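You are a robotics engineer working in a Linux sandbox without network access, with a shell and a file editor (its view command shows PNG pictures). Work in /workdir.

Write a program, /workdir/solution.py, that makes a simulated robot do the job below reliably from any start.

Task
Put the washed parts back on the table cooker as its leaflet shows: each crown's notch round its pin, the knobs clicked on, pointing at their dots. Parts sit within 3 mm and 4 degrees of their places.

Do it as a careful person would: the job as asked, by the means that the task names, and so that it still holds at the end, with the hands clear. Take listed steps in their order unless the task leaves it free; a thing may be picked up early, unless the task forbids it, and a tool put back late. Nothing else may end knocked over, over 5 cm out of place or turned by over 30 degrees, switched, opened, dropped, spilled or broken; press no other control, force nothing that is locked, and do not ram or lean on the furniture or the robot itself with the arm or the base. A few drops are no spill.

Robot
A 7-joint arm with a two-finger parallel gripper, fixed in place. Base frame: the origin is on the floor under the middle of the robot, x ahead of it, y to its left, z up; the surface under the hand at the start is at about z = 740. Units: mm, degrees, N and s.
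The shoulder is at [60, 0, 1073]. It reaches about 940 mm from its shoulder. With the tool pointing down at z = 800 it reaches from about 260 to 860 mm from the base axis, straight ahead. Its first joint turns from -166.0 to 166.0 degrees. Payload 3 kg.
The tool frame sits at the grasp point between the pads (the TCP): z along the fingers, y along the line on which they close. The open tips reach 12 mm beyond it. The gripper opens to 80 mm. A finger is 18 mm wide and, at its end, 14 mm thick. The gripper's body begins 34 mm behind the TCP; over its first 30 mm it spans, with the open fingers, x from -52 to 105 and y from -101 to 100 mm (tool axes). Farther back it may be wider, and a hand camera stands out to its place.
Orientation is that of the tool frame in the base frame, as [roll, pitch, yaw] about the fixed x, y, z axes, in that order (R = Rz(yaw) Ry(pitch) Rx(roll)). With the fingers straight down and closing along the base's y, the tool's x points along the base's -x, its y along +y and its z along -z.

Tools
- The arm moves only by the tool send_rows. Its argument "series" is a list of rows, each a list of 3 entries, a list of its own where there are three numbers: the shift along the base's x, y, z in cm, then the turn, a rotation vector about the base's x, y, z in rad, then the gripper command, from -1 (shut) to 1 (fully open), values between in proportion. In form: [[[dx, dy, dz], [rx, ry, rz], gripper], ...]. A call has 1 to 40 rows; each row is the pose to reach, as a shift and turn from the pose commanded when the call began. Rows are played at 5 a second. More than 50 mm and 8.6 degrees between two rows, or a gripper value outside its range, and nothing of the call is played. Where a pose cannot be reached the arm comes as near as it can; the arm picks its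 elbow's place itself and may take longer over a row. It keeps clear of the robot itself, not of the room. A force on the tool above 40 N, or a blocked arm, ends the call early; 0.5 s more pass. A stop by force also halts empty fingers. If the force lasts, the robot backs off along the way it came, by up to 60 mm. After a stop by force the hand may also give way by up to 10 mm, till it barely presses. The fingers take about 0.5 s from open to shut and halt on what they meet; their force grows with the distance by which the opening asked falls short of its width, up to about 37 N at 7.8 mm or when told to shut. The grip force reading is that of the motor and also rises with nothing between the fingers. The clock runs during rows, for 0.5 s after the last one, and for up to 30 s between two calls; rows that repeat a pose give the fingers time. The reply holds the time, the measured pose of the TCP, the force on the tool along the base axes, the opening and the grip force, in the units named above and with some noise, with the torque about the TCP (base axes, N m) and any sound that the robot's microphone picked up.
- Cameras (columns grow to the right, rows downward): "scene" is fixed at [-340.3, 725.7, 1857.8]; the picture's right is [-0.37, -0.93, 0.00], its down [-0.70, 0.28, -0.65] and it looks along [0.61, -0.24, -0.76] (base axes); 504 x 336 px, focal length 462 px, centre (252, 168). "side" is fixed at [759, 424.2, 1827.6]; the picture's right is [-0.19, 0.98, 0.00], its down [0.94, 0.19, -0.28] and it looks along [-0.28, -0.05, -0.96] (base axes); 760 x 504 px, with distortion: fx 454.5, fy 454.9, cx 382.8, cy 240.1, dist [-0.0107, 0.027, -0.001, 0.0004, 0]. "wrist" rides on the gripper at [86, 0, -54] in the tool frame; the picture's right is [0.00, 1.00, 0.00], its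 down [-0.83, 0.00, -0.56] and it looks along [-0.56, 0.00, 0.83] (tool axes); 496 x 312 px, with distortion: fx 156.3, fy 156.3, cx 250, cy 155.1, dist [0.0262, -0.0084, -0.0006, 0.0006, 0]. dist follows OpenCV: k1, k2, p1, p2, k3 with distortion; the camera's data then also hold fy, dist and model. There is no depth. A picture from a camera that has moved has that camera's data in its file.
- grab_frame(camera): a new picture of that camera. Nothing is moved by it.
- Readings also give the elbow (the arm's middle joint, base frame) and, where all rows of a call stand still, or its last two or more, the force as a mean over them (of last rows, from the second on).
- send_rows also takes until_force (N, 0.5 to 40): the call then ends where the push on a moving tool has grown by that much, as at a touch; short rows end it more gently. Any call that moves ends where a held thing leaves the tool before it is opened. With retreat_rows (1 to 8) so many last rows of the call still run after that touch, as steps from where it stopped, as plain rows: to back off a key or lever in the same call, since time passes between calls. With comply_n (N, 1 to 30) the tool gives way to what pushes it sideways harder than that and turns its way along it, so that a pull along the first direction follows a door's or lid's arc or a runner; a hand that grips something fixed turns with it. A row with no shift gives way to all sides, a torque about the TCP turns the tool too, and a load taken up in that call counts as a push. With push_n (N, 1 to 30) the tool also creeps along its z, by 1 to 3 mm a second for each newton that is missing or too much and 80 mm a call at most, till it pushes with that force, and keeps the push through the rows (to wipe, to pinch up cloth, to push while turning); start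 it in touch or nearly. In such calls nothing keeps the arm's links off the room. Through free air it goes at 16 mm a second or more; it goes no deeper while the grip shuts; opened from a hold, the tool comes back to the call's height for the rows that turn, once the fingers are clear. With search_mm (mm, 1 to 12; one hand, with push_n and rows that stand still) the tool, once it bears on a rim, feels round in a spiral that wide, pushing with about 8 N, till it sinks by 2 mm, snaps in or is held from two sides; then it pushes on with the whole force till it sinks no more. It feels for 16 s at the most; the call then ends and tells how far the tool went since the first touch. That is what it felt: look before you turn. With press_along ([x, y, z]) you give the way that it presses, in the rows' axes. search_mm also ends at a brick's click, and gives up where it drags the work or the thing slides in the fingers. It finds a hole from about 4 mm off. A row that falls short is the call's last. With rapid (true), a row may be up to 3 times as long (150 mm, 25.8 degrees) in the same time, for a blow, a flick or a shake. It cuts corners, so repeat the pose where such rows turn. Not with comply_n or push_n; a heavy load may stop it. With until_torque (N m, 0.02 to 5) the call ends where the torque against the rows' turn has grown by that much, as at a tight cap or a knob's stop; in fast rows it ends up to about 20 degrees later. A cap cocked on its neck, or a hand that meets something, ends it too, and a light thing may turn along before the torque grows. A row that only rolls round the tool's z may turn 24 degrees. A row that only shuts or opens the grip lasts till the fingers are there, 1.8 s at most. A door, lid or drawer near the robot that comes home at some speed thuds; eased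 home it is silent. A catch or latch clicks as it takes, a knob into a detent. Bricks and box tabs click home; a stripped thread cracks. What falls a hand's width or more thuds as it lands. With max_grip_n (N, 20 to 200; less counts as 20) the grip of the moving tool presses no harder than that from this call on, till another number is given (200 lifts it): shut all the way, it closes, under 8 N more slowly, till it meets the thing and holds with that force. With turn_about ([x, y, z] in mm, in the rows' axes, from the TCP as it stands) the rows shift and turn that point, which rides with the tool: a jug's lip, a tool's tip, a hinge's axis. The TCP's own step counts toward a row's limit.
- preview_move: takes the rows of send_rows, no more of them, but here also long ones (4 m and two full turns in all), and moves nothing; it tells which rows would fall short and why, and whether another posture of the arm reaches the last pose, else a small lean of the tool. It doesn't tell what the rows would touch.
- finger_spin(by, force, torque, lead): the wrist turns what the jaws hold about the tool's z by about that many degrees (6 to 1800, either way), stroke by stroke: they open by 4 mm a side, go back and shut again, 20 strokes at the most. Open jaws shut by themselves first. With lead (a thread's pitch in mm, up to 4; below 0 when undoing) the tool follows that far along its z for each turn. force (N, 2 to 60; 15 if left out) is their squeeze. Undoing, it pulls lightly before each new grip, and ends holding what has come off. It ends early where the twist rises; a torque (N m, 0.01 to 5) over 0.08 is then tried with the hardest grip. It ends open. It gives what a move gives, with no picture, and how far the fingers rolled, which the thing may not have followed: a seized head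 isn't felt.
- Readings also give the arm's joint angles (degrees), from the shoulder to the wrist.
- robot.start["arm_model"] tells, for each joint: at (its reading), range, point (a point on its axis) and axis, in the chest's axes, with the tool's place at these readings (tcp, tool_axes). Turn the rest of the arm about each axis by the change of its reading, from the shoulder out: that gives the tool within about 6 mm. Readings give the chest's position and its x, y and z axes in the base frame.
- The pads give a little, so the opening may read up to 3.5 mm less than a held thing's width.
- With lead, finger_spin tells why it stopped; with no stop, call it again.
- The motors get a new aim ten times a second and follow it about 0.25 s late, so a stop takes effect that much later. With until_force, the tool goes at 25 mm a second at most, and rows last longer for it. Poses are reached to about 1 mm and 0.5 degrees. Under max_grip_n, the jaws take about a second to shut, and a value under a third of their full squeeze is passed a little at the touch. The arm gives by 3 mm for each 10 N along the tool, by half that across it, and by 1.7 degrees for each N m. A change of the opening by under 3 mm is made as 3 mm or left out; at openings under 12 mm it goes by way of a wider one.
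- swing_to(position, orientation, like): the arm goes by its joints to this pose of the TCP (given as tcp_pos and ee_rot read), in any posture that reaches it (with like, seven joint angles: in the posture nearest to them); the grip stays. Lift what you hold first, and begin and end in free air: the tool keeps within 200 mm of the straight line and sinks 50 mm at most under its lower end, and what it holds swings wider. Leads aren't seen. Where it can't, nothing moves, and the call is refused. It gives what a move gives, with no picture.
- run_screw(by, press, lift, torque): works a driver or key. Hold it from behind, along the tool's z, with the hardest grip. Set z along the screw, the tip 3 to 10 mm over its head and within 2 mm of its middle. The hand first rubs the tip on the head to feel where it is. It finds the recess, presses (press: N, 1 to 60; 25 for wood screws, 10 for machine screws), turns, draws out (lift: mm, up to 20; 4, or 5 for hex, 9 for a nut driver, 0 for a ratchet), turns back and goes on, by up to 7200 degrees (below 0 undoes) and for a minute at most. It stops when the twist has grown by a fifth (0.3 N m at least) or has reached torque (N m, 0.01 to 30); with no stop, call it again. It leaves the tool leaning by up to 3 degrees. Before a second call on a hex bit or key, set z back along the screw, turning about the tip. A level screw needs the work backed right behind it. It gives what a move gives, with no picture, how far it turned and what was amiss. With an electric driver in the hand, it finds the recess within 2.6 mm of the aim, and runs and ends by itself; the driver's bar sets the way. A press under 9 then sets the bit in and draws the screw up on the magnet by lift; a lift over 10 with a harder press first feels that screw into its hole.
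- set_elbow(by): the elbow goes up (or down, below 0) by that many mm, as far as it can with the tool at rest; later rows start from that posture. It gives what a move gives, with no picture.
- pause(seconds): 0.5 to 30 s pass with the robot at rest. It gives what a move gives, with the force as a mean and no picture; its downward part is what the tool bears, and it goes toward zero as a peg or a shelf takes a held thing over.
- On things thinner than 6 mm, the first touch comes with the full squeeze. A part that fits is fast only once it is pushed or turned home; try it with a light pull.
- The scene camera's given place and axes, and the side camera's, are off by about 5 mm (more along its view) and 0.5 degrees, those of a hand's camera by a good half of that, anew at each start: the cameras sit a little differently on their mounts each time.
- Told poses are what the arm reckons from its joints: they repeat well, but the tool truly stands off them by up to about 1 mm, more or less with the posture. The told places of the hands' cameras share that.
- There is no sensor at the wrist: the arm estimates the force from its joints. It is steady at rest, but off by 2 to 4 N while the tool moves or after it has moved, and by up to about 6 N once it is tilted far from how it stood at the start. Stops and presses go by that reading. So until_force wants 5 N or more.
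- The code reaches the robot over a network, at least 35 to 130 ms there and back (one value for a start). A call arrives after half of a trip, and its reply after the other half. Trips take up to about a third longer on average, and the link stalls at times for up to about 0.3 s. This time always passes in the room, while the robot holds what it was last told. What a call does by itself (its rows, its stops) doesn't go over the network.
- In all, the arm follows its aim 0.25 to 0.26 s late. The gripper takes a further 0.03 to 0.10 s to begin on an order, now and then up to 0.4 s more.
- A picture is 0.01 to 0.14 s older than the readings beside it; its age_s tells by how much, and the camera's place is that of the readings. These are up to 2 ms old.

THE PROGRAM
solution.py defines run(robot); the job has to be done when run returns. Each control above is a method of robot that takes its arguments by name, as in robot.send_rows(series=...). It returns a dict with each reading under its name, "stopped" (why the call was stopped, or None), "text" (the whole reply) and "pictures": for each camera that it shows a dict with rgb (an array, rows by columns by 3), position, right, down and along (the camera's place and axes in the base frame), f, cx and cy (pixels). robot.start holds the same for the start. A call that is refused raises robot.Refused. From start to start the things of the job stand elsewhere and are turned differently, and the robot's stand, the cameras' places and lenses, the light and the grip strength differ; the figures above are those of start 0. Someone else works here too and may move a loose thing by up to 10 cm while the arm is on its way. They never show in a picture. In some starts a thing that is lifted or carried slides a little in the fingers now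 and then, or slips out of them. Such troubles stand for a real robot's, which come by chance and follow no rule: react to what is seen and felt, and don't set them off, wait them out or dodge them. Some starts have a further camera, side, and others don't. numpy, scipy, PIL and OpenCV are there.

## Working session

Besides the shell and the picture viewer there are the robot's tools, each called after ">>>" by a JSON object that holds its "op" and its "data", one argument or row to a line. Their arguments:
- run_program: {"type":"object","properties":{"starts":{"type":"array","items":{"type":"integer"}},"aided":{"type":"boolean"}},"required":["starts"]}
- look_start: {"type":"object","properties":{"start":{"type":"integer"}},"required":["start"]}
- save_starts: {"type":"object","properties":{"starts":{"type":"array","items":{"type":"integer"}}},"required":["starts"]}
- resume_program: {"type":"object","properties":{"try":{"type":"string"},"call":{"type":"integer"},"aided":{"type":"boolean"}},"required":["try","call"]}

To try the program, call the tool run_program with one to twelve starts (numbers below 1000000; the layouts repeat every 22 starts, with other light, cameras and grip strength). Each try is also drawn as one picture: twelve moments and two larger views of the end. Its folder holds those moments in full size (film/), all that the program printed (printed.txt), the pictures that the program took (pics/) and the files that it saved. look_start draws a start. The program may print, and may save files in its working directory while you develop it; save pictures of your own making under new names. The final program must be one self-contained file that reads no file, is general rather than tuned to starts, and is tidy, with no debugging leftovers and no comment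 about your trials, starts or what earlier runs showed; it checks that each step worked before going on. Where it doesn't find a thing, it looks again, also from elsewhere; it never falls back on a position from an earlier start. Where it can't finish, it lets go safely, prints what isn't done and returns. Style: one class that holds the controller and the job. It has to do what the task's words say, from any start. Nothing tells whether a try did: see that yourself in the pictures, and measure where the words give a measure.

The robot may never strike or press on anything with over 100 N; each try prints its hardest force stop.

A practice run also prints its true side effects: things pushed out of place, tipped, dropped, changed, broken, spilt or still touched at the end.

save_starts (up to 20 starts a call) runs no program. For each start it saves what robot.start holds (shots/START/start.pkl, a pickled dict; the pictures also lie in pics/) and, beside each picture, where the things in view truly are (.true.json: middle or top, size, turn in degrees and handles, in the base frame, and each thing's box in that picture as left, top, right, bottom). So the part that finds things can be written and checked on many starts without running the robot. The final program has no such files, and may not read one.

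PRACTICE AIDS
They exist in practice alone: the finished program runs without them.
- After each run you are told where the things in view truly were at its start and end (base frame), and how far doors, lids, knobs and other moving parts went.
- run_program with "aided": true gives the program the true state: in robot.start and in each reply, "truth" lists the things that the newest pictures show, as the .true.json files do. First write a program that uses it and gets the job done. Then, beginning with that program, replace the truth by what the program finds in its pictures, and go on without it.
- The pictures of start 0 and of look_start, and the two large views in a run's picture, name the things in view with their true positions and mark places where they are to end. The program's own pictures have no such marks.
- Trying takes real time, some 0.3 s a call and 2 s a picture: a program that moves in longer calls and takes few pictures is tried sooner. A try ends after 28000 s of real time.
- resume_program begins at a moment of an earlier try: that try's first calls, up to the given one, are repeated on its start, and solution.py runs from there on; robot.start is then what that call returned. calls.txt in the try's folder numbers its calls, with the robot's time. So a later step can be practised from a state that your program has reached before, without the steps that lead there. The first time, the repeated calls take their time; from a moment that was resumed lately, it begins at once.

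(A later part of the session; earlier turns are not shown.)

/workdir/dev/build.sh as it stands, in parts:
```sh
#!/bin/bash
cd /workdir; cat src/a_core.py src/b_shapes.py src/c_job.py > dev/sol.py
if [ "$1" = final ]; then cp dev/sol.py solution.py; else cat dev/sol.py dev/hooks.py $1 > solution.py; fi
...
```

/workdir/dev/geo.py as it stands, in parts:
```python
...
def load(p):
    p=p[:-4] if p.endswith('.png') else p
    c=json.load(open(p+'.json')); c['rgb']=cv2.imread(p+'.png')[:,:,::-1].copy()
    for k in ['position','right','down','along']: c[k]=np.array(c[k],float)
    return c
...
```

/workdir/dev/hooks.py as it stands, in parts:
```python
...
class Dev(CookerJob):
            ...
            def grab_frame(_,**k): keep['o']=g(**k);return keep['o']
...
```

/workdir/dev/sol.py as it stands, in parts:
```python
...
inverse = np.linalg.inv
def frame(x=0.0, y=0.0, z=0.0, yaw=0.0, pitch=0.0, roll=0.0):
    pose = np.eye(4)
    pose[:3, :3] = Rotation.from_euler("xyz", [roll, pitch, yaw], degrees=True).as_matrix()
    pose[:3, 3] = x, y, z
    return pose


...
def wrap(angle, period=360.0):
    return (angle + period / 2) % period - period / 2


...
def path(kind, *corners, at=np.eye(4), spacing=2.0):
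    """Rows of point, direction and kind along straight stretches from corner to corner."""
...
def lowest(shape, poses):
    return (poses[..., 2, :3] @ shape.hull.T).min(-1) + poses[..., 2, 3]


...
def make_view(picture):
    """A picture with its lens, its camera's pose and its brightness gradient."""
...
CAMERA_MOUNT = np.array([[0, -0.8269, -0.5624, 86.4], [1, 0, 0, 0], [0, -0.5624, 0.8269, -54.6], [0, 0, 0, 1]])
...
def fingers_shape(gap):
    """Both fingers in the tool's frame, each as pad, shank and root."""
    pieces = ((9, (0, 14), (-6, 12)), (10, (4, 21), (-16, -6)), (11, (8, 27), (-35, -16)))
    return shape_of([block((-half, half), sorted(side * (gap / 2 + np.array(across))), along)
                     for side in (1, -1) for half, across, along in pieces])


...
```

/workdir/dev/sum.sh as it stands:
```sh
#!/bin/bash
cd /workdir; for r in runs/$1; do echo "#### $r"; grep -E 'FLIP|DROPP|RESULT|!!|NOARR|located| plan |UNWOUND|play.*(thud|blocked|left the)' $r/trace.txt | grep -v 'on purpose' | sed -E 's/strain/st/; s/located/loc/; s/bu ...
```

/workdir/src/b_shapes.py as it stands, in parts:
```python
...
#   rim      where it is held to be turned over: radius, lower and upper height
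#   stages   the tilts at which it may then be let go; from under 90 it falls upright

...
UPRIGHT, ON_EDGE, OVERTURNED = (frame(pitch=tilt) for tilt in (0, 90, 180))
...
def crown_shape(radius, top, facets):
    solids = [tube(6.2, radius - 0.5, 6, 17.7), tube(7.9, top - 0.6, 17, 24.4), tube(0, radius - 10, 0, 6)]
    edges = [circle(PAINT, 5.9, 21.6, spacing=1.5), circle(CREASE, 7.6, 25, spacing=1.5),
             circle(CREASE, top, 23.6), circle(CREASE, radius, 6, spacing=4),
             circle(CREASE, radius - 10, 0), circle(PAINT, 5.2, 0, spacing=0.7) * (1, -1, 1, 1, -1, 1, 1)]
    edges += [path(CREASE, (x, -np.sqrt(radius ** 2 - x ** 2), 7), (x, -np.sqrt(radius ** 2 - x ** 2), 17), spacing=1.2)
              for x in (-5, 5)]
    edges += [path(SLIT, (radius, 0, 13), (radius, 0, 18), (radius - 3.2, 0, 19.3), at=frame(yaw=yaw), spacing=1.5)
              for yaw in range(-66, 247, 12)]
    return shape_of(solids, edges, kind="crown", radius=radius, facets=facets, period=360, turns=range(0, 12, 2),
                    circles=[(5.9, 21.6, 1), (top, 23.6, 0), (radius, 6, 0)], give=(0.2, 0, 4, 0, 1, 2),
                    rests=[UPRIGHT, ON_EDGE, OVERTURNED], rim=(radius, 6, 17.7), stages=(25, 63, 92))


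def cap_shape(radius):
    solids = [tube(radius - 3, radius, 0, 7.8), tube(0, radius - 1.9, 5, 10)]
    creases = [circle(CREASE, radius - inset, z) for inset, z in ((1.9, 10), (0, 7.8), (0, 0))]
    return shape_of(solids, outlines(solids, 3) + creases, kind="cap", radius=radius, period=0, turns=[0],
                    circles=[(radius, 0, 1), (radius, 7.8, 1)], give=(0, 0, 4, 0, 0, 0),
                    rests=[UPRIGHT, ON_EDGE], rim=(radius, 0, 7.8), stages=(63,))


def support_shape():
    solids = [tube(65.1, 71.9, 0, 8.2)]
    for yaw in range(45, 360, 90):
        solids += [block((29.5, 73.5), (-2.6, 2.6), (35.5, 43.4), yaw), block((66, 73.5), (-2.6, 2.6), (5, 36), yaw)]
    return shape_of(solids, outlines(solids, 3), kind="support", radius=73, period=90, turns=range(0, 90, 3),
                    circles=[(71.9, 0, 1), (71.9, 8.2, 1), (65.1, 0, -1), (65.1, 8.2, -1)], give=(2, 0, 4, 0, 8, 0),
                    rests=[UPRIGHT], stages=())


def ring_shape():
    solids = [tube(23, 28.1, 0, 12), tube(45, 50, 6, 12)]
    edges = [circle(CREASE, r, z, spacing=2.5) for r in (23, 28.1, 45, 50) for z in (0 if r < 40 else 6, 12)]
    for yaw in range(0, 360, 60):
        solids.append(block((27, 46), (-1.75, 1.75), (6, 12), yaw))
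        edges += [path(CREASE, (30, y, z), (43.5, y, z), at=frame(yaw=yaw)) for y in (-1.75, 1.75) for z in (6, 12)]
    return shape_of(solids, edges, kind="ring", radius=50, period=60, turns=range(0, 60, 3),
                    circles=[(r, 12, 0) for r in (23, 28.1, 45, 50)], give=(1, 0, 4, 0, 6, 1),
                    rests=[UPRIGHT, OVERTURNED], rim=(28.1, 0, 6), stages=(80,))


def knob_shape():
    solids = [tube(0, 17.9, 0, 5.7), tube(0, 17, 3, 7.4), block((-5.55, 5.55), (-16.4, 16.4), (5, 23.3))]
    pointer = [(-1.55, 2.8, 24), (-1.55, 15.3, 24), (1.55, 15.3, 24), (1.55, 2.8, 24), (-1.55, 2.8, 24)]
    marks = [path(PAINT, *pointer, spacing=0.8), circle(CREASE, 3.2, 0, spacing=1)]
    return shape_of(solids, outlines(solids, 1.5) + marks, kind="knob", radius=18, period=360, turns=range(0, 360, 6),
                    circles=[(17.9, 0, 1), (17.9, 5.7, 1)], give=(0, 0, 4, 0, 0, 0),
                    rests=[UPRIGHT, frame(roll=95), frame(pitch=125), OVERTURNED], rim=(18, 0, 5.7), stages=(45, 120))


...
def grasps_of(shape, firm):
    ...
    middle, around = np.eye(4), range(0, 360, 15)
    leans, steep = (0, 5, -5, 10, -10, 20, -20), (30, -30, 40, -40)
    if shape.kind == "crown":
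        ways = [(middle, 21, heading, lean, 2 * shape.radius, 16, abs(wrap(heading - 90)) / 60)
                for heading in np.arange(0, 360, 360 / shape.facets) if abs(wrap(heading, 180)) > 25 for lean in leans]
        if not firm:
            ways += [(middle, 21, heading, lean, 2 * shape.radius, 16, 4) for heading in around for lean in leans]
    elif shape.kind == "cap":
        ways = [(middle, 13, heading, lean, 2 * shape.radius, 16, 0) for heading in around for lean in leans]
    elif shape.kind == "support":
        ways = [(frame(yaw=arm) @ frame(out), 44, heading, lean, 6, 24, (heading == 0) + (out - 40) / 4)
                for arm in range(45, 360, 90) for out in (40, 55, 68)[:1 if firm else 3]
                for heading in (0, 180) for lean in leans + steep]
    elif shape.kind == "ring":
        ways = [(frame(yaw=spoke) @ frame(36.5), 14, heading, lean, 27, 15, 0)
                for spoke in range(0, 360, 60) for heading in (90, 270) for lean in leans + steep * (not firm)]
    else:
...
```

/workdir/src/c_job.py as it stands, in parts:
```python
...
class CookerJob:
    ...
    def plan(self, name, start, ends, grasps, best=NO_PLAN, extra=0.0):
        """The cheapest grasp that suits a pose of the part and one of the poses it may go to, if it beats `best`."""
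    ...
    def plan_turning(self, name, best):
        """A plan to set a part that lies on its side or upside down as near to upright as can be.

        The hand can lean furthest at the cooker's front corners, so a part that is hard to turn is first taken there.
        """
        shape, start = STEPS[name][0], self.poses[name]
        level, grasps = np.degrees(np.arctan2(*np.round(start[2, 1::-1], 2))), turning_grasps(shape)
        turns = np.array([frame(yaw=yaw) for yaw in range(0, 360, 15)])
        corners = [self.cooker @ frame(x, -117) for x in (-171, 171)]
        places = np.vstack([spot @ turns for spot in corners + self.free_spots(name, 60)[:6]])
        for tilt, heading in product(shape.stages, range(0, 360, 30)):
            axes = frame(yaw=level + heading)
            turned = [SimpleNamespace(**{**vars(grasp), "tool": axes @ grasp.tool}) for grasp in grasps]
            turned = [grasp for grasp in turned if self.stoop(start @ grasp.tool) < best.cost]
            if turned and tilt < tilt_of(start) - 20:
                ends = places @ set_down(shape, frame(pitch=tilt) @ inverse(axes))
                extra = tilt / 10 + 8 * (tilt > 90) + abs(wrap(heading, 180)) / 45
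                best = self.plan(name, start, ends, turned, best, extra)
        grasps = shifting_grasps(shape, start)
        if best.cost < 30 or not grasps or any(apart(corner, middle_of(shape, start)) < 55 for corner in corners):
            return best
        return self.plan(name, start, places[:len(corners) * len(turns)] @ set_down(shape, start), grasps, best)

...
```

```bash
cd /workdir; awk '/== large cap/,/== small cap/' runs/032_start223/trace.txt | cut -c1-200; dev/sum.sh '032_start218'; dev/sum.sh '032_start215' | tail -14;  dev/sum.sh '032_start222' | head -14
```

```text
  123 == large cap cpu 19
  126   examine cap 30 [25] [452.7 194.2 740.3] 0.0  0.69
  126  located [452.8 194.2 745.3] yaw 0 tilt 0 []
  126   misfit [295.9 -82.    0.    0. ]
  126  plan 0.1 head 75 -> 75 lean 0 0 z 13 w 60 strain 0.0 0.0 stoop 0.1 0.0 out 0.0 clear [25. 25. 25.  9.]  cpu 20
  132   fit pick cap [26] [-0.2  0.5 -0.  -0.   0.   0. ] 0.78
  137   play 2 z 755.2 want 753.2 gap 71.3   in row 1: the force on the tool passed its limit at 40 N (the readings are from af
  137   grip 0 71.3 0.1
  137 !! the fingers didn't shut on it as they should
  141 == large cap cpu 20
  143   examine cap 30 [27] [454.1 195.6 740.3] -0.0  0.72
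  143  located [454.2 195.6 745.3] yaw -0 tilt 0 []
  143   misfit [294.5 -82.    0.    0. ]
  143  plan 0.1 head 105 -> 105 lean 0 0 z 13 w 60 strain 0.0 0.0 stoop 0.1 0.0 out 0.0 clear [24. 25. 25.  9.]  cpu 20
  151   fit pick cap [28] [-0.2  0.4 -0.  -0.   0.   0. ] 0.76
  156   grip 0 58.3 37.4
  156   fit pick cap [29] [-0.1  0.6 -0.  -0.   0.   0. ] 0.81
  160   fit check_hold cap [30] [-0. -0.  0. -0.  0. -0.] 0.72
  160   fit check_cooker cooker [30] [-0.6 -0.6  0.   0.   0.   0.1] 0.71
  164   play 8 7 z 835.6 want 828.4 gap 58.3   in row 7: TOUCH
  164   fit check_hold cap [31] [-0. -0.  0. -0.  0. -0.] 0.71
  164   misfit [ 0.5 -0.2  0.   0. ]
  170   fit sits cap [32, 33] [ 0.2 -0.7  0.  -0.  -0.   0. ] 0.55
  170   fit sits cap [32, 33] [ 0.6 -0.1  0.4 -0.6 -2.6 -0. ] 0.60
  170   misfit [0.7 0.  0.  0. ]
  170 == small cap cpu 21
#### runs/032_start218
 67 loc [208.8 564.6 752.8] yaw 103 tilt 0 []
 67 plan 1.3 head 225 -> 77 lean 0 0 z 21 w 60.1 clear [14. 24. 25. 7.] 
 105 loc [374.4 295.7 752.8] yaw 177 tilt 0 []
 105 plan 4.7 head 72 -> 210 lean 0 0 z 21 w 46 st 0 0 stoop 0 0 out 1.8 clear [11. 25. 25. 7.] 
 120 play 26 z 858.6 want 848.5 gap 0 thud in row 6: the held thing left the tool
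 120 !! it slipped in the fingers
 159 loc [345. 238.2 752.8] yaw 0 tilt 180 []
 159 plan 18.1 head 217 -> 225 lean 25 63 z 8 w 46 clear [16. 25. 20. 11.] 
 253 loc [200.1 653.8 752.8] yaw 180 tilt 180 []
 253 plan 28.4 head 210 -> 210 lean 0 0 z 9 w 45 st 0 0 stoop 0 0 out 21.8 clear [ 6. 6. 25. 3.] 
 339 loc [313.6 492.6 814.8] yaw 153 tilt 180 []
 339 plan 11.1 head 144 -> 135 lean 55 62 z 4 w 46 st 0 0 stoop 0 0.4 out 0.4 clear [14. 6. 17. 8.] 
 451 loc [554.9 223. 814.8] yaw 48 tilt 0 []
 451 plan 0.6 head 183 -> 90 lean 0 0 z 21 w 46 clear [25. 9. 25. 6.] 
 478 loc [500.6 169. 745.6] yaw 0 tilt 0 []
 478 plan 0.1 head 135 -> 135 lean 0 0 z 13 w 60 st 0 0 stoop 0.1 0 out 0 clear [16. 25. 25. 9.] 
 511 loc [193.7 432.4 745.6] yaw 0 tilt 0 []
 511 plan 0.1 head 120 -> 120 lean 0 0 z 13 w 46 st 0 0 stoop 0.1 0 out 0 clear [25. 23. 25. 9.] 
 541 loc [291.8 677.1 762.3] yaw 43 tilt 0 []
 541 plan 0 head 133 -> 135 lean 0 0 z 44 w 6 clear [16. 25. 25. 6.] 
 575 loc [857.9 347. 762.3] yaw 52 tilt 0 []
 575 plan 28 head 232 -> 255 lean 30 30 z 47 w 6.5 clear [12. 25. 25. 25.] LAY [-296. 84.] tilt 0 -> 0 
 616 loc [367.2 722.5 762.3] yaw 75 tilt 0 []
 616 plan 1.1 head 75 -> 45 lean 0 0 z 44 w 6 st 0.1 0 stoop 0 0 out 0.8 clear [16. 25. 25. 12.] 
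 650 loc [721.3 235.2 746.6] yaw 11 tilt 0 []
 650 plan 0.6 head 26 -> 90 lean 0 0 z 14 w 27.2 clear [14. 25. 25. 10.] 
 682 loc [243.5 372.7 752.3] yaw 96 tilt 0 []
 682 plan 1.1 head 231 -> 90 lean 0 0 z 22 w 12 st 0.1 0 stoop 0 0 out 0 clear [17. 25. 24. 10.] 
 715 loc [612.9 116.6 752.3] yaw 113 tilt 0 []
 715 plan 1.2 head -22 -> -30 lean 5 5 z 23 w 33 clear [21. 25. 24. 25.] LAY [ 309. -171.] tilt 0 -> 0 
 743 loc [614.9 114.7 752.3] yaw 106 tilt 0 []
 743 plan 6.4 head 241 -> 90 lean 10 10 z 23 w 12 st 0.8 0 stoop 0 0 out 3.8 clear [10. 25. 25. 9.] 
 761 play 27 z 860.5 want 857.1 gap 0 in row 5: the held thing left the tool
 761 !! it slipped in the fingers
 822 loc [612.8 116.9 752.3] yaw 116 tilt 0 []
 822 plan 1.3 head -19 -> -30 lean 5 5 z 23 w 33 clear [21. 25. 24. 25.] LAY [ 309. -171.] tilt 0 -> 0 
 874 loc [615.1 114.3 752.3] yaw 105 tilt 0 []
 874 plan 5.9 head 240 -> 90 lean 10 10 z 23 w 12 st 0.8 0 stoop 0 0 out 3.3 clear [11. 25. 25. 9.] 
 347 loc [399.4 320.6 753. ] yaw -156 tilt 0 []
 347 plan 10.2 head 114 -> 45 lean 5 5 z 14 w 36 st 1 0 stoop 0.2 0.2 out 0 clear [25. 25. 9. 25.] LAY [-161. -218.] tilt 0 -> 0 
 386 loc [319.2 413.7 753. ] yaw 134 tilt 0 []
 386 plan 1.5 head 270 -> 90 lean 5 5 z 22 w 12 st 0.1 0 stoop 0 0 out 0 clear [18. 25. 19. 9.] 
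 422 loc [739.5 215.6 753. ] yaw -156 tilt 0 []
 422 plan 0.9 head -21 -> 90 lean 5 5 z 22 w 12 clear [17. 25. 19. 9.] 
 439 play 22 z 862.3 want 857.5 gap 0 in row 5: the held thing left the tool
 439 !! it slipped in the fingers
 494 loc [739.3 215.2 753. ] yaw -157 tilt 0 []
 494 plan 1 head -22 -> 90 lean 5 5 z 22 w 12 clear [18. 25. 19. 9.] 
 534 play 22 z 851.5 want 857.1 gap 0 in row 4: the held thing left the tool
 534 !! it slipped in the fingers
 589 loc [746.3 207.7 753. ] yaw -160 tilt 0 []
 589 plan 1 head -25 -> 90 lean 5 5 z 22 w 12 st 0.1 0 stoop 0 0 out 0 clear [18. 25. 19. 9.] 
#### runs/032_start222
 71 loc [182.6 591.6 753.1] yaw 59 tilt 0 []
 71 plan 1.7 head 182 -> 77 lean 5 5 z 22 w 60.6 clear [12. 11. 25. 7.] 
 80 !! it isn't where it was
 106 loc [119.2 650.2 753.1] yaw 63 tilt 0 []
 106 plan 15.6 head 185 -> 167 lean 20 20 z 24 w 60 st 0 0 stoop 0 0 out 12.5 clear [13. 25. 16. 16.] LAY [-369. -239.] tilt 0 -> 0 
 162 loc [159.1 617.7 753.1] yaw 46 tilt 0 []
 162 plan 1.9 head 168 -> 77 lean 10 10 z 22 w 60.3 clear [15. 16. 25. 7.] 
 205 loc [432.4 371.9 753.1] yaw -92 tilt 0 []
 205 plan 0.8 head 73 -> 120 lean 0 0 z 21 w 46 clear [15. 16. 25. 7.] 
 238 loc [502.7 306.8 745.9] yaw -0 tilt 0 []
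 238 plan 0.3 head 90 -> 90 lean 0 0 z 13 w 60 st 0 0 stoop 0.1 0 out 0.2 clear [13. 25. 25. 9.] 
 267 loc [270.7 497. 745.9] yaw 0 tilt 0 []
 267 plan 0.1 head 105 -> 105 lean 0 0 z 13 w 46 st 0 0 stoop 0.1 0 out 0 clear [25. 25. 25. 9.] 
```

```bash
cd /workdir; grep -n -B6 -A4 '40 N' runs/032_start223/calls.txt | cut -c1-400 | head -40; sed -n 60,75p runs/032_start223/calls.txt | cut -c1-300; ls runs/032_start223/film runs/032_start223/pics | head -40
```

```text
60 119.6 s send_rows
61 119.7 s grab_frame
62 121.5 s send_rows
63 122.8 s send_rows
64 122.8 s grab_frame
65 125.8 s send_rows
66 125.9 s grab_frame
67 127.6 s send_rows
68 132.2 s send_rows
69 132.2 s grab_frame
70 134.5 s send_rows
71 136.2 s send_rows
72 137.0 s send_rows
73 138.2 s send_rows
74 140.2 s send_rows
75 141.2 s send_rows
runs/032_start223/film:
00_0s.png
01_22s.png
02_58s.png
03_78s.png
04_103s.png
05_122s.png
06_160s.png
07_191s.png
08_241s.png
09_285s.png
10_357s.png
11_417s.png

runs/032_start223/pics:
000_scene.json
000_scene.png
000_side.json
000_side.png
000_wrist.json
000_wrist.png
003_wrist.json
003_wrist.png
005_wrist.json
005_wrist.png
008_wrist.json
008_wrist.png
010_wrist.json
010_wrist.png
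013_wrist.json
013_wrist.png
016_wrist.json
016_wrist.png
018_wrist.json
018_wrist.png
021_wrist.json
021_wrist.png
023_wrist.json
023_wrist.png
026_wrist.json
```

```bash
cd /workdir; cp solution.py dev/keep.py; cat > solution.py <<'EOF'
def run(robot):
    s=robot.start
    print({k:v for k,v in s.items() if k not in('pictures','arm_model','text')})
    print(robot.pause(seconds=0.5)['text'])
    robot.grab_frame(camera='wrist')
    r=robot.send_rows(series=[[[0,0,0],[0,0,0],-1]]*2)
    print(r['text'])
    robot.grab_frame(camera='wrist')
EOF
```

```text
(no output)
```

>>> {"op": "resume_program", "data": {
  "try": "032_start223",
  "call": 71,
  "aided": true
}}

```text
start 223: the program ran to its end; ended at 139 s after 4 calls; force stops 0; side effects: hob large cap is still touched; picture: runs/033_start223/film.png
truly, at the start (base frame, mm): large burner crown middle [162.0, 565.0, 752.0], turned -43.0 degrees; large burner cap middle [452.0, 195.0, 745.0], turned 119.0 degrees; pan support middle [366.0, 688.0, 762.0], turned 161.0 degrees; small burner crown middle [376.0, 259.0, 752.0], turned 37.0 degrees; small burner cap middle [260.0, 353.0, 745.0], turned -19.0 degrees; pan support middle [819.0, 199.0, 762.0], turned -71.0 degrees; coffee pot ring middle [644.0, 36.0, 746.0], turned -41.0 degrees; cooker knob middle [369.0, 344.0, 752.0], turned 127.0 degrees; cooker knob middle [561.0, 141.0, 752.0], turned 136.0 degrees; table cooker middle [542.0, 407.0, 780.0], turned -45.0 degrees
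truly, at the end (base frame, mm): large burner crown middle [483.0, 489.0, 815.0], turned -44.0 degrees; large burner cap middle [452.0, 196.0, 745.0], turned 119.0 degrees; pan support middle [366.0, 688.0, 762.0], turned 161.0 degrees; small burner crown middle [624.0, 349.0, 815.0], turned -45.0 degrees; small burner cap middle [260.0, 353.0, 745.0], turned -19.0 degrees; pan support middle [819.0, 199.0, 762.0], turned -71.0 degrees; coffee pot ring middle [644.0, 36.0, 746.0], turned -41.0 degrees; cooker knob middle [369.0, 344.0, 752.0], turned 127.0 degrees; cooker knob middle [561.0, 141.0, 752.0], turned 136.0 degrees; table cooker middle [542.0, 407.0, 780.0], turned -45.0 degrees
3, 146.2, -5.4, 9.0, 0.5], 'elbow': [249.0, 84.0, 1325.0], "joints allow a turn about the tool's z of": [170.0, -250.0], 'chest position': [-0.0, -0.0, 1073.2], 'chest axes': [[1.0, 0.0, 0.0], [0.0, 1.0, 0.0], [0.0, 0.0, 1.0]], 'truth': [{'name': 'large burner crown', 'centre': [483.0, 489.0, 815.0], 'size': [60.0, 58.0, 25.0], 'yaw': -44.0, 'tilt': 0, 'foot_top_z': [803.0, 828.0]}, {'name': 'large burner cap', 'centre': [452.0, 195.0, 745.0], 'size': [60.0, 60.0, 10.0], 'yaw': 119.0, 'tilt': 0, 'foot_top_z': [740.0, 750.0]}, {'name': 'pan support', 'centre': [366.0, 688.0, 762.0], 'size': [141.0, 141.0, 44.0], 'yaw': 161.0, 'tilt': 0, 'foot_top_z': [740.0, 784.0]}, {'name': 'small burner crown', 'centre': [624.0, 349.0, 815.0], 'size': [44.0, 44.0, 25.0], 'yaw': -45.0, 'tilt': 0, 'foot_top_z': [803.0, 828.0]}, {'name': 'small burner cap', 'centre': [260.0, 353.0, 745.0], 'size': [46.0, 46.0, 10.0], 'yaw': -19.0, 'tilt': 0, 'foot_top_z': [740.0, 750.0]}, {'name': 'pan support', 'centre': [819.0, 199.0, 762.0], 'size': [141.0, 141.0, 44.0], 'yaw': -71.0, 'tilt': 0, 'foot_top_z': [740.0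, 784.0]}, {'name': 'coffee pot ring', 'centre': [644.0, 36.0, 746.0], 'size': [98.0, 98.0, 12.0], 'yaw': -41.0, 'tilt': 0, 'foot_top_z': [740.0, 752.0]}, {'name': 'cooker knob', 'centre': [369.0, 344.0, 752.0], 'size': [35.0, 35.0, 24.0], 'yaw': 127.0, 'tilt': 0, 'foot_top_z': [740.0, 764.0]}, {'name': 'cooker knob', 'centre': [561.0, 141.0, 752.0], 'size': [35.0, 35.0, 24.0], 'yaw': 136.0, 'tilt': 0, 'foot_top_z': [740.0, 764.0]}, {'name': 'table cooker', 'centre': [542.0, 407.0, 780.0], 'size': [400.0, 264.0, 80.0], 'yaw': -45.0, 'tilt': 0, 'foot_top_z': [740.0, 820.0]}]}
time_s: 137.2
tcp_pos: [451.0, 195.8, 752.2]
ee_rot: [179.9, 0.1, -149.9]
force: [0.2, -0.2, 0.8]
mean force: [0.3, -0.1, 0.89]
ft_torque: [0.16, -0.11, 0.2]
finger_gap: 76.0
grip_force: 0.0
joint angles: [23.1, 24.8, 2.3, 146.2, -5.4, 9.0, 0.4]
elbow: [249.0, 84.0, 1325.0]
chest position: [-0.0, -0.0, 1073.2]
chest axes: [[1.0, 0.0, 0.0], [0.0, 1.0, 0.0], [0.0, 0.0, 1.0]]
time_s: 139.1
tcp_pos: [451.7, 196.0, 752.5]
ee_rot: [-179.8, -0.1, -150.3]
force: [0.4, -0.1, 1.3]
mean force: [0.43, -0.19, 1.38]
ft_torque: [0.15, -0.04, -0.1]
finger_gap: 58.7
grip_force: 37.9
joint angles: [23.8, 24.8, 1.7, 146.0, -5.5, 9.3, 1.1]
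elbow: [249.0, 86.2, 1324.8]
joints allow a turn about the tool's z of: [170.0, -250.0]
chest position: [-0.0, -0.0, 1073.2]
chest axes: [[1.0, 0.0, 0.0], [0.0, 1.0, 0.0], [0.0, 0.0, 1.0]]
```

```bash
cd /workdir; cat > solution.py <<'EOF'
def run(robot):
    print(robot.start['text'][:420])
    r=robot.send_rows(series=[[[0,0,0],[0,0,0],-1]]*2)
    print(r['text'][:700])
    robot.grab_frame(camera='wrist')
EOF
```

```text
(no output)
```

>>> {"op": "resume_program", "data": {
  "try": "032_start223",
  "call": 71
}}

```text
start 223: the program ran to its end; ended at 137 s after 2 calls; force stops 1, the hardest at 40 N; side effects: none; picture: runs/034_start223/film.png
truly, at the start (base frame, mm): large burner crown middle [162.0, 565.0, 752.0], turned -43.0 degrees; large burner cap middle [452.0, 195.0, 745.0], turned 119.0 degrees; pan support middle [366.0, 688.0, 762.0], turned 161.0 degrees; small burner crown middle [376.0, 259.0, 752.0], turned 37.0 degrees; small burner cap middle [260.0, 353.0, 745.0], turned -19.0 degrees; pan support middle [819.0, 199.0, 762.0], turned -71.0 degrees; coffee pot ring middle [644.0, 36.0, 746.0], turned -41.0 degrees; cooker knob middle [369.0, 344.0, 752.0], turned 127.0 degrees; cooker knob middle [561.0, 141.0, 752.0], turned 136.0 degrees; table cooker middle [542.0, 407.0, 780.0], turned -45.0 degrees
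truly, at the end (base frame, mm): large burner crown middle [483.0, 489.0, 815.0], turned -44.0 degrees; large burner cap middle [453.0, 197.0, 745.0], turned 119.0 degrees; pan support middle [366.0, 688.0, 762.0], turned 161.0 degrees; small burner crown middle [624.0, 349.0, 815.0], turned -45.0 degrees; small burner cap middle [260.0, 353.0, 745.0], turned -19.0 degrees; pan support middle [819.0, 199.0, 762.0], turned -71.0 degrees; coffee pot ring middle [644.0, 36.0, 746.0], turned -41.0 degrees; cooker knob middle [369.0, 344.0, 752.0], turned 127.0 degrees; cooker knob middle [561.0, 141.0, 752.0], turned 136.0 degrees; table cooker middle [542.0, 407.0, 780.0], turned -45.0 degrees
time_s: 136.2
tcp_pos: [451.0, 195.9, 752.2]
ee_rot: [179.9, 0.1, -149.9]
force: [0.3, 0.0, 1.2]
ft_torque: [0.15, -0.11, 0.2]
finger_gap: 76.0
grip_force: 0.1
joint angles: [23.1, 24.8, 2.3, 146.2, -5.4, 9.0, 0.5]
elbow: [249.0, 84.0, 1325.0]
joints allow a turn about the tool's z of: [170.0, -250.0]
chest position: [-0.0, -0.0, 1073.2]
chest axes: [[1.0, 0.0, 0.0], [0.0, 1.0, 0.0], [0.0, 0.0, 1.0]]
time_s: 137.0
tcp_pos: [450.7, 195.9, 754.6]
ee_rot: [-179.9, 0.1, -150.1]
force: [-0.9, 0.1, 1.2]
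mean force: [-2.35, -1.3, 9.46]
ft_torque: [-0.03, -0.14, 0.0]
finger_gap: 71.3
grip_force: 0.2
joint angles: [23.5, 24.4, 2.0, 146.2, -5.5, 9.3, 0.8]
elbow: [248.1, 85.0, 1327.1]
joints allow a turn about the tool's z of: [170.0, -250.0]
chest position: [-0.9, 0.1, 1073.1]
chest axes: [[1.0, 0.0, 0.0008], [0.0, 1.0, 0.0001], [-0.0008, -0.0001, 1.0]]
stops so far: 1, the hardest at 40 N
stopped in row 1: the force on the tool passed its limit at 40 N (the readings are from after the stop); the commanded pose is now the measured one
```

>>> {"op": "resume_program", "data": {
  "try": "032_start223",
  "call": 72
}}

```text
start 223: the program ran to its end; ended at 138 s after 2 calls; force stops 1, the hardest at 40 N; side effects: hob large cap is still touched; picture: runs/035_start223/film.png
truly, at the start (base frame, mm): large burner crown middle [162.0, 565.0, 752.0], turned -43.0 degrees; large burner cap middle [452.0, 195.0, 745.0], turned 119.0 degrees; pan support middle [366.0, 688.0, 762.0], turned 161.0 degrees; small burner crown middle [376.0, 259.0, 752.0], turned 37.0 degrees; small burner cap middle [260.0, 353.0, 745.0], turned -19.0 degrees; pan support middle [819.0, 199.0, 762.0], turned -71.0 degrees; coffee pot ring middle [644.0, 36.0, 746.0], turned -41.0 degrees; cooker knob middle [369.0, 344.0, 752.0], turned 127.0 degrees; cooker knob middle [561.0, 141.0, 752.0], turned 136.0 degrees; table cooker middle [542.0, 407.0, 780.0], turned -45.0 degrees
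truly, at the end (base frame, mm): large burner crown middle [483.0, 489.0, 815.0], turned -44.0 degrees; large burner cap middle [454.0, 197.0, 745.0], turned 119.0 degrees; pan support middle [366.0, 688.0, 762.0], turned 161.0 degrees; small burner crown middle [624.0, 349.0, 815.0], turned -45.0 degrees; small burner cap middle [260.0, 353.0, 745.0], turned -19.0 degrees; pan support middle [819.0, 199.0, 762.0], turned -71.0 degrees; coffee pot ring middle [644.0, 36.0, 746.0], turned -41.0 degrees; cooker knob middle [369.0, 344.0, 752.0], turned 127.0 degrees; cooker knob middle [561.0, 141.0, 752.0], turned 136.0 degrees; table cooker middle [542.0, 407.0, 780.0], turned -45.0 degrees
time_s: 137.0
tcp_pos: [450.7, 196.0, 754.5]
ee_rot: [-179.9, 0.1, -150.1]
force: [-0.9, 0.1, 1.2]
mean force: [-2.35, -1.3, 9.46]
ft_torque: [-0.03, -0.14, 0.0]
finger_gap: 71.3
grip_force: 0.0
joint angles: [23.5, 24.4, 2.0, 146.2, -5.5, 9.3, 0.8]
elbow: [248.0, 85.0, 1327.0]
joints allow a turn about the tool's z of: [170.0, -250.0]
chest position: [-0.9, -0.0, 1073.0]
chest axes: [[1.0, 0.0, 0.0008], [0.0, 1.0, 0
time_s: 138.2
tcp_pos: [450.8, 195.7, 752.9]
ee_rot: [180.0, 0.0, -150.1]
force: [-1.0, -0.6, 4.2]
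mean force: [-1.3, -0.28, 3.38]
ft_torque: [0.34, -0.05, -0.07]
finger_gap: 59.0
grip_force: 38.2
joint angles: [23.4, 24.6, 2.1, 146.2, -5.5, 9.2, 0.8]
elbow: [248.9, 85.2, 1326.1]
joints allow a turn about the tool's z of: [170.0, -250.0]
chest position: [-0.1, -0.0, 1073.2]
chest axes: [[1.0, 0.0, 0.0001], [0.0, 1.0, 0.0], [-0.0001, 0.0, 1.0]]
stops so far: 1, the hardest at 40 N
```

```bash
cd /workdir; cp dev/keep.py solution.py; cat > /tmp/z.py <<'EOF'
import pickle,glob,sys,numpy as np
sys.path.insert(0,'dev')
from sol import *
for r in sorted(glob.glob('runs/03[12]_*')):
    L=pickle.load(open(r+'/log.pkl','rb'));o=[]
    for c in L['log']:
        if 'pick' in c['by'] and c['gap']<62 and c['tcp'][2]<760 and ('cap' in c['name'] or 'ring' in c['name']):
            v=make_view(c);t=v.camera@inverse(CAMERA_MOUNT)
            T=frame(*c['tcp'],*c['rot'][::-1])
            o.append('%s %.1f/%.1f'%(c['name'][:7],lowest(fingers_shape(round(c['gap'])),T)-740,t[2,3]-c['tcp'][2]))
    print(r[-3:],'%.1f'%(L['cooker'][2,3]-802),o)
EOF
python3 /tmp/z.py
```

```text
200 0.0 ['large c 0.6/0.1', 'small c 1.1/-0.4', 'coffee  2.0/-0.2']
201 1.4 ['large c 2.7/-0.0', 'small c 2.2/0.0', 'coffee  3.2/-0.1']
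202 0.8 ['large c 1.7/0.2', 'large c 2.0/0.0', 'small c 1.5/0.1', 'coffee  3.0/0.1']
203 0.5 ['large c 0.9/0.1', 'small c 1.2/-0.0', 'coffee  2.5/0.3']
204 0.8 ['large c 1.9/-0.1', 'small c 1.7/0.0', 'coffee  3.1/0.4']
205 1.4 ['large c 2.0/-0.1', 'small c 2.3/0.1', 'coffee  3.5/-0.0']
206 0.3 ['large c 1.4/0.1', 'small c 1.2/-0.0', 'coffee  2.2/-0.0']
207 1.9 ['large c 2.8/-0.1', 'small c 2.2/0.2', 'coffee  3.7/-0.1']
208 0.8 ['large c 1.9/-0.3', 'small c 1.7/-0.3', 'coffee  2.6/0.1']
209 1.7 ['large c 2.4/0.0', 'large c 2.4/-0.1', 'small c 2.8/0.2', 'coffee  3.5/0.3']
210 0.2 ['large c 0.7/0.3', 'small c 1.7/-0.4', 'coffee  2.6/-0.1']
211 1.2 ['large c 2.2/-0.2', 'small c 1.8/0.5', 'coffee  2.9/-0.0']
212 -0.1 ['large c 0.6/0.3', 'small c 0.7/0.4', 'coffee  2.2/-0.0']
213 0.5 ['large c 1.6/0.1', 'small c 1.4/0.4', 'coffee  2.0/0.3']
214 0.5 ['large c 1.8/0.0', 'small c 1.4/0.0', 'coffee  2.7/-0.0']
215 1.3 ['large c 3.0/-0.2', 'small c 2.6/0.0', 'coffee  3.4/0.1']
216 1.1 ['large c 1.8/0.2', 'small c 2.1/0.1', 'small c 2.3/0.0', 'coffee  2.6/0.0']
217 0.7 ['large c 1.7/-0.1', 'small c 2.2/-0.1', 'coffee  2.9/-0.1']
218 0.6 ['large c 1.3/0.0', 'small c 1.8/-0.3', 'coffee  1.8/0.4']
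219 0.5 ['large c 1.1/0.2', 'large c 1.1/0.5', 'small c 1.3/0.1', 'coffee  2.7/-0.1']
220 0.2 ['large c 0.8/-0.1', 'small c 1.2/-0.2', 'coffee  2.9/-0.0', 'coffee  2.4/0.1']
221 0.7 ['large c 1.2/0.2', 'small c 1.7/0.1', 'coffee  2.5/0.0']
222 0.9 ['large c 2.2/-0.1', 'small c 2.0/-0.2', 'coffee  3.1/0.0']
223 0.3 ['large c 1.1/0.2', 'small c 1.4/0.1', 'coffee  2.3/-0.2']
```

```bash
cd /workdir; cat > dev/sub.py <<'EOF'
def sub(path, pairs):
    s = open(path).read()
    for a, b in pairs:
        assert s.count(a) == 1, (path, a, s.count(a))
        s = s.replace(a, b)
    open(path, 'w').write(s)
EOF
cat > /tmp/t2.py <<'EOF'
import sys;sys.path.insert(0,'dev')
from sub import sub
sub('src/b_shapes.py', [
('[(middle, 13, heading, lean, 2 * shape.radius, 16, 0)','[(middle, 13.5, heading, lean, 2 * shape.radius, 16, 0)'),
('stages=(25, 63, 92))','stages={25: 2, 63: 6, 92: 36})'),
('stages=(63,))','stages={63: 6})'),
('stages=())','stages={})'),
('stages=(80,))','stages={80: 8})'),
('''rests=[UPRIGHT, frame(roll=95), frame(pitch=125), OVERTURNED], rim=(18, 0, 5.7), stages=(45, 120))''',
'''rests=[UPRIGHT, frame(roll=95), frame(pitch=125), OVERTURNED],
                    rim=(18, 0, 5.7), stages={45: 4, 120: 20})'''),
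('#   stages   the tilts at which it may then be let go; from under 90 it falls upright','#   stages   the tilts at which it may then be let go, each with a cost; from under 90 it falls upright'),
])
sub('src/c_job.py', [
('''                extra = tilt / 10 + 8 * (tilt > 90) + abs(wrap(heading, 180)) / 45
                best = self.plan(name, start, ends, turned, best, extra)
''','''                best = self.plan(name, start, ends, turned, best, shape.stages[tilt] + abs(wrap(heading, 180)) / 45)
'''),
])
EOF
python3 /tmp/t2.py && dev/build.sh; grep -n stages dev/*.py | grep -v -E 'sol.py|keep.py'
```

```text
1490 solution.py
dev/x_flip.py:9:        s.done.add(name);shape=STEPS[name][0];keep=shape.stages
dev/x_flip.py:14:                shape.stages=(tilt or tilt_of(start),);s.table_only=tilt is None
dev/x_flip.py:18:        finally: shape.stages=keep;s.table_only=False
```

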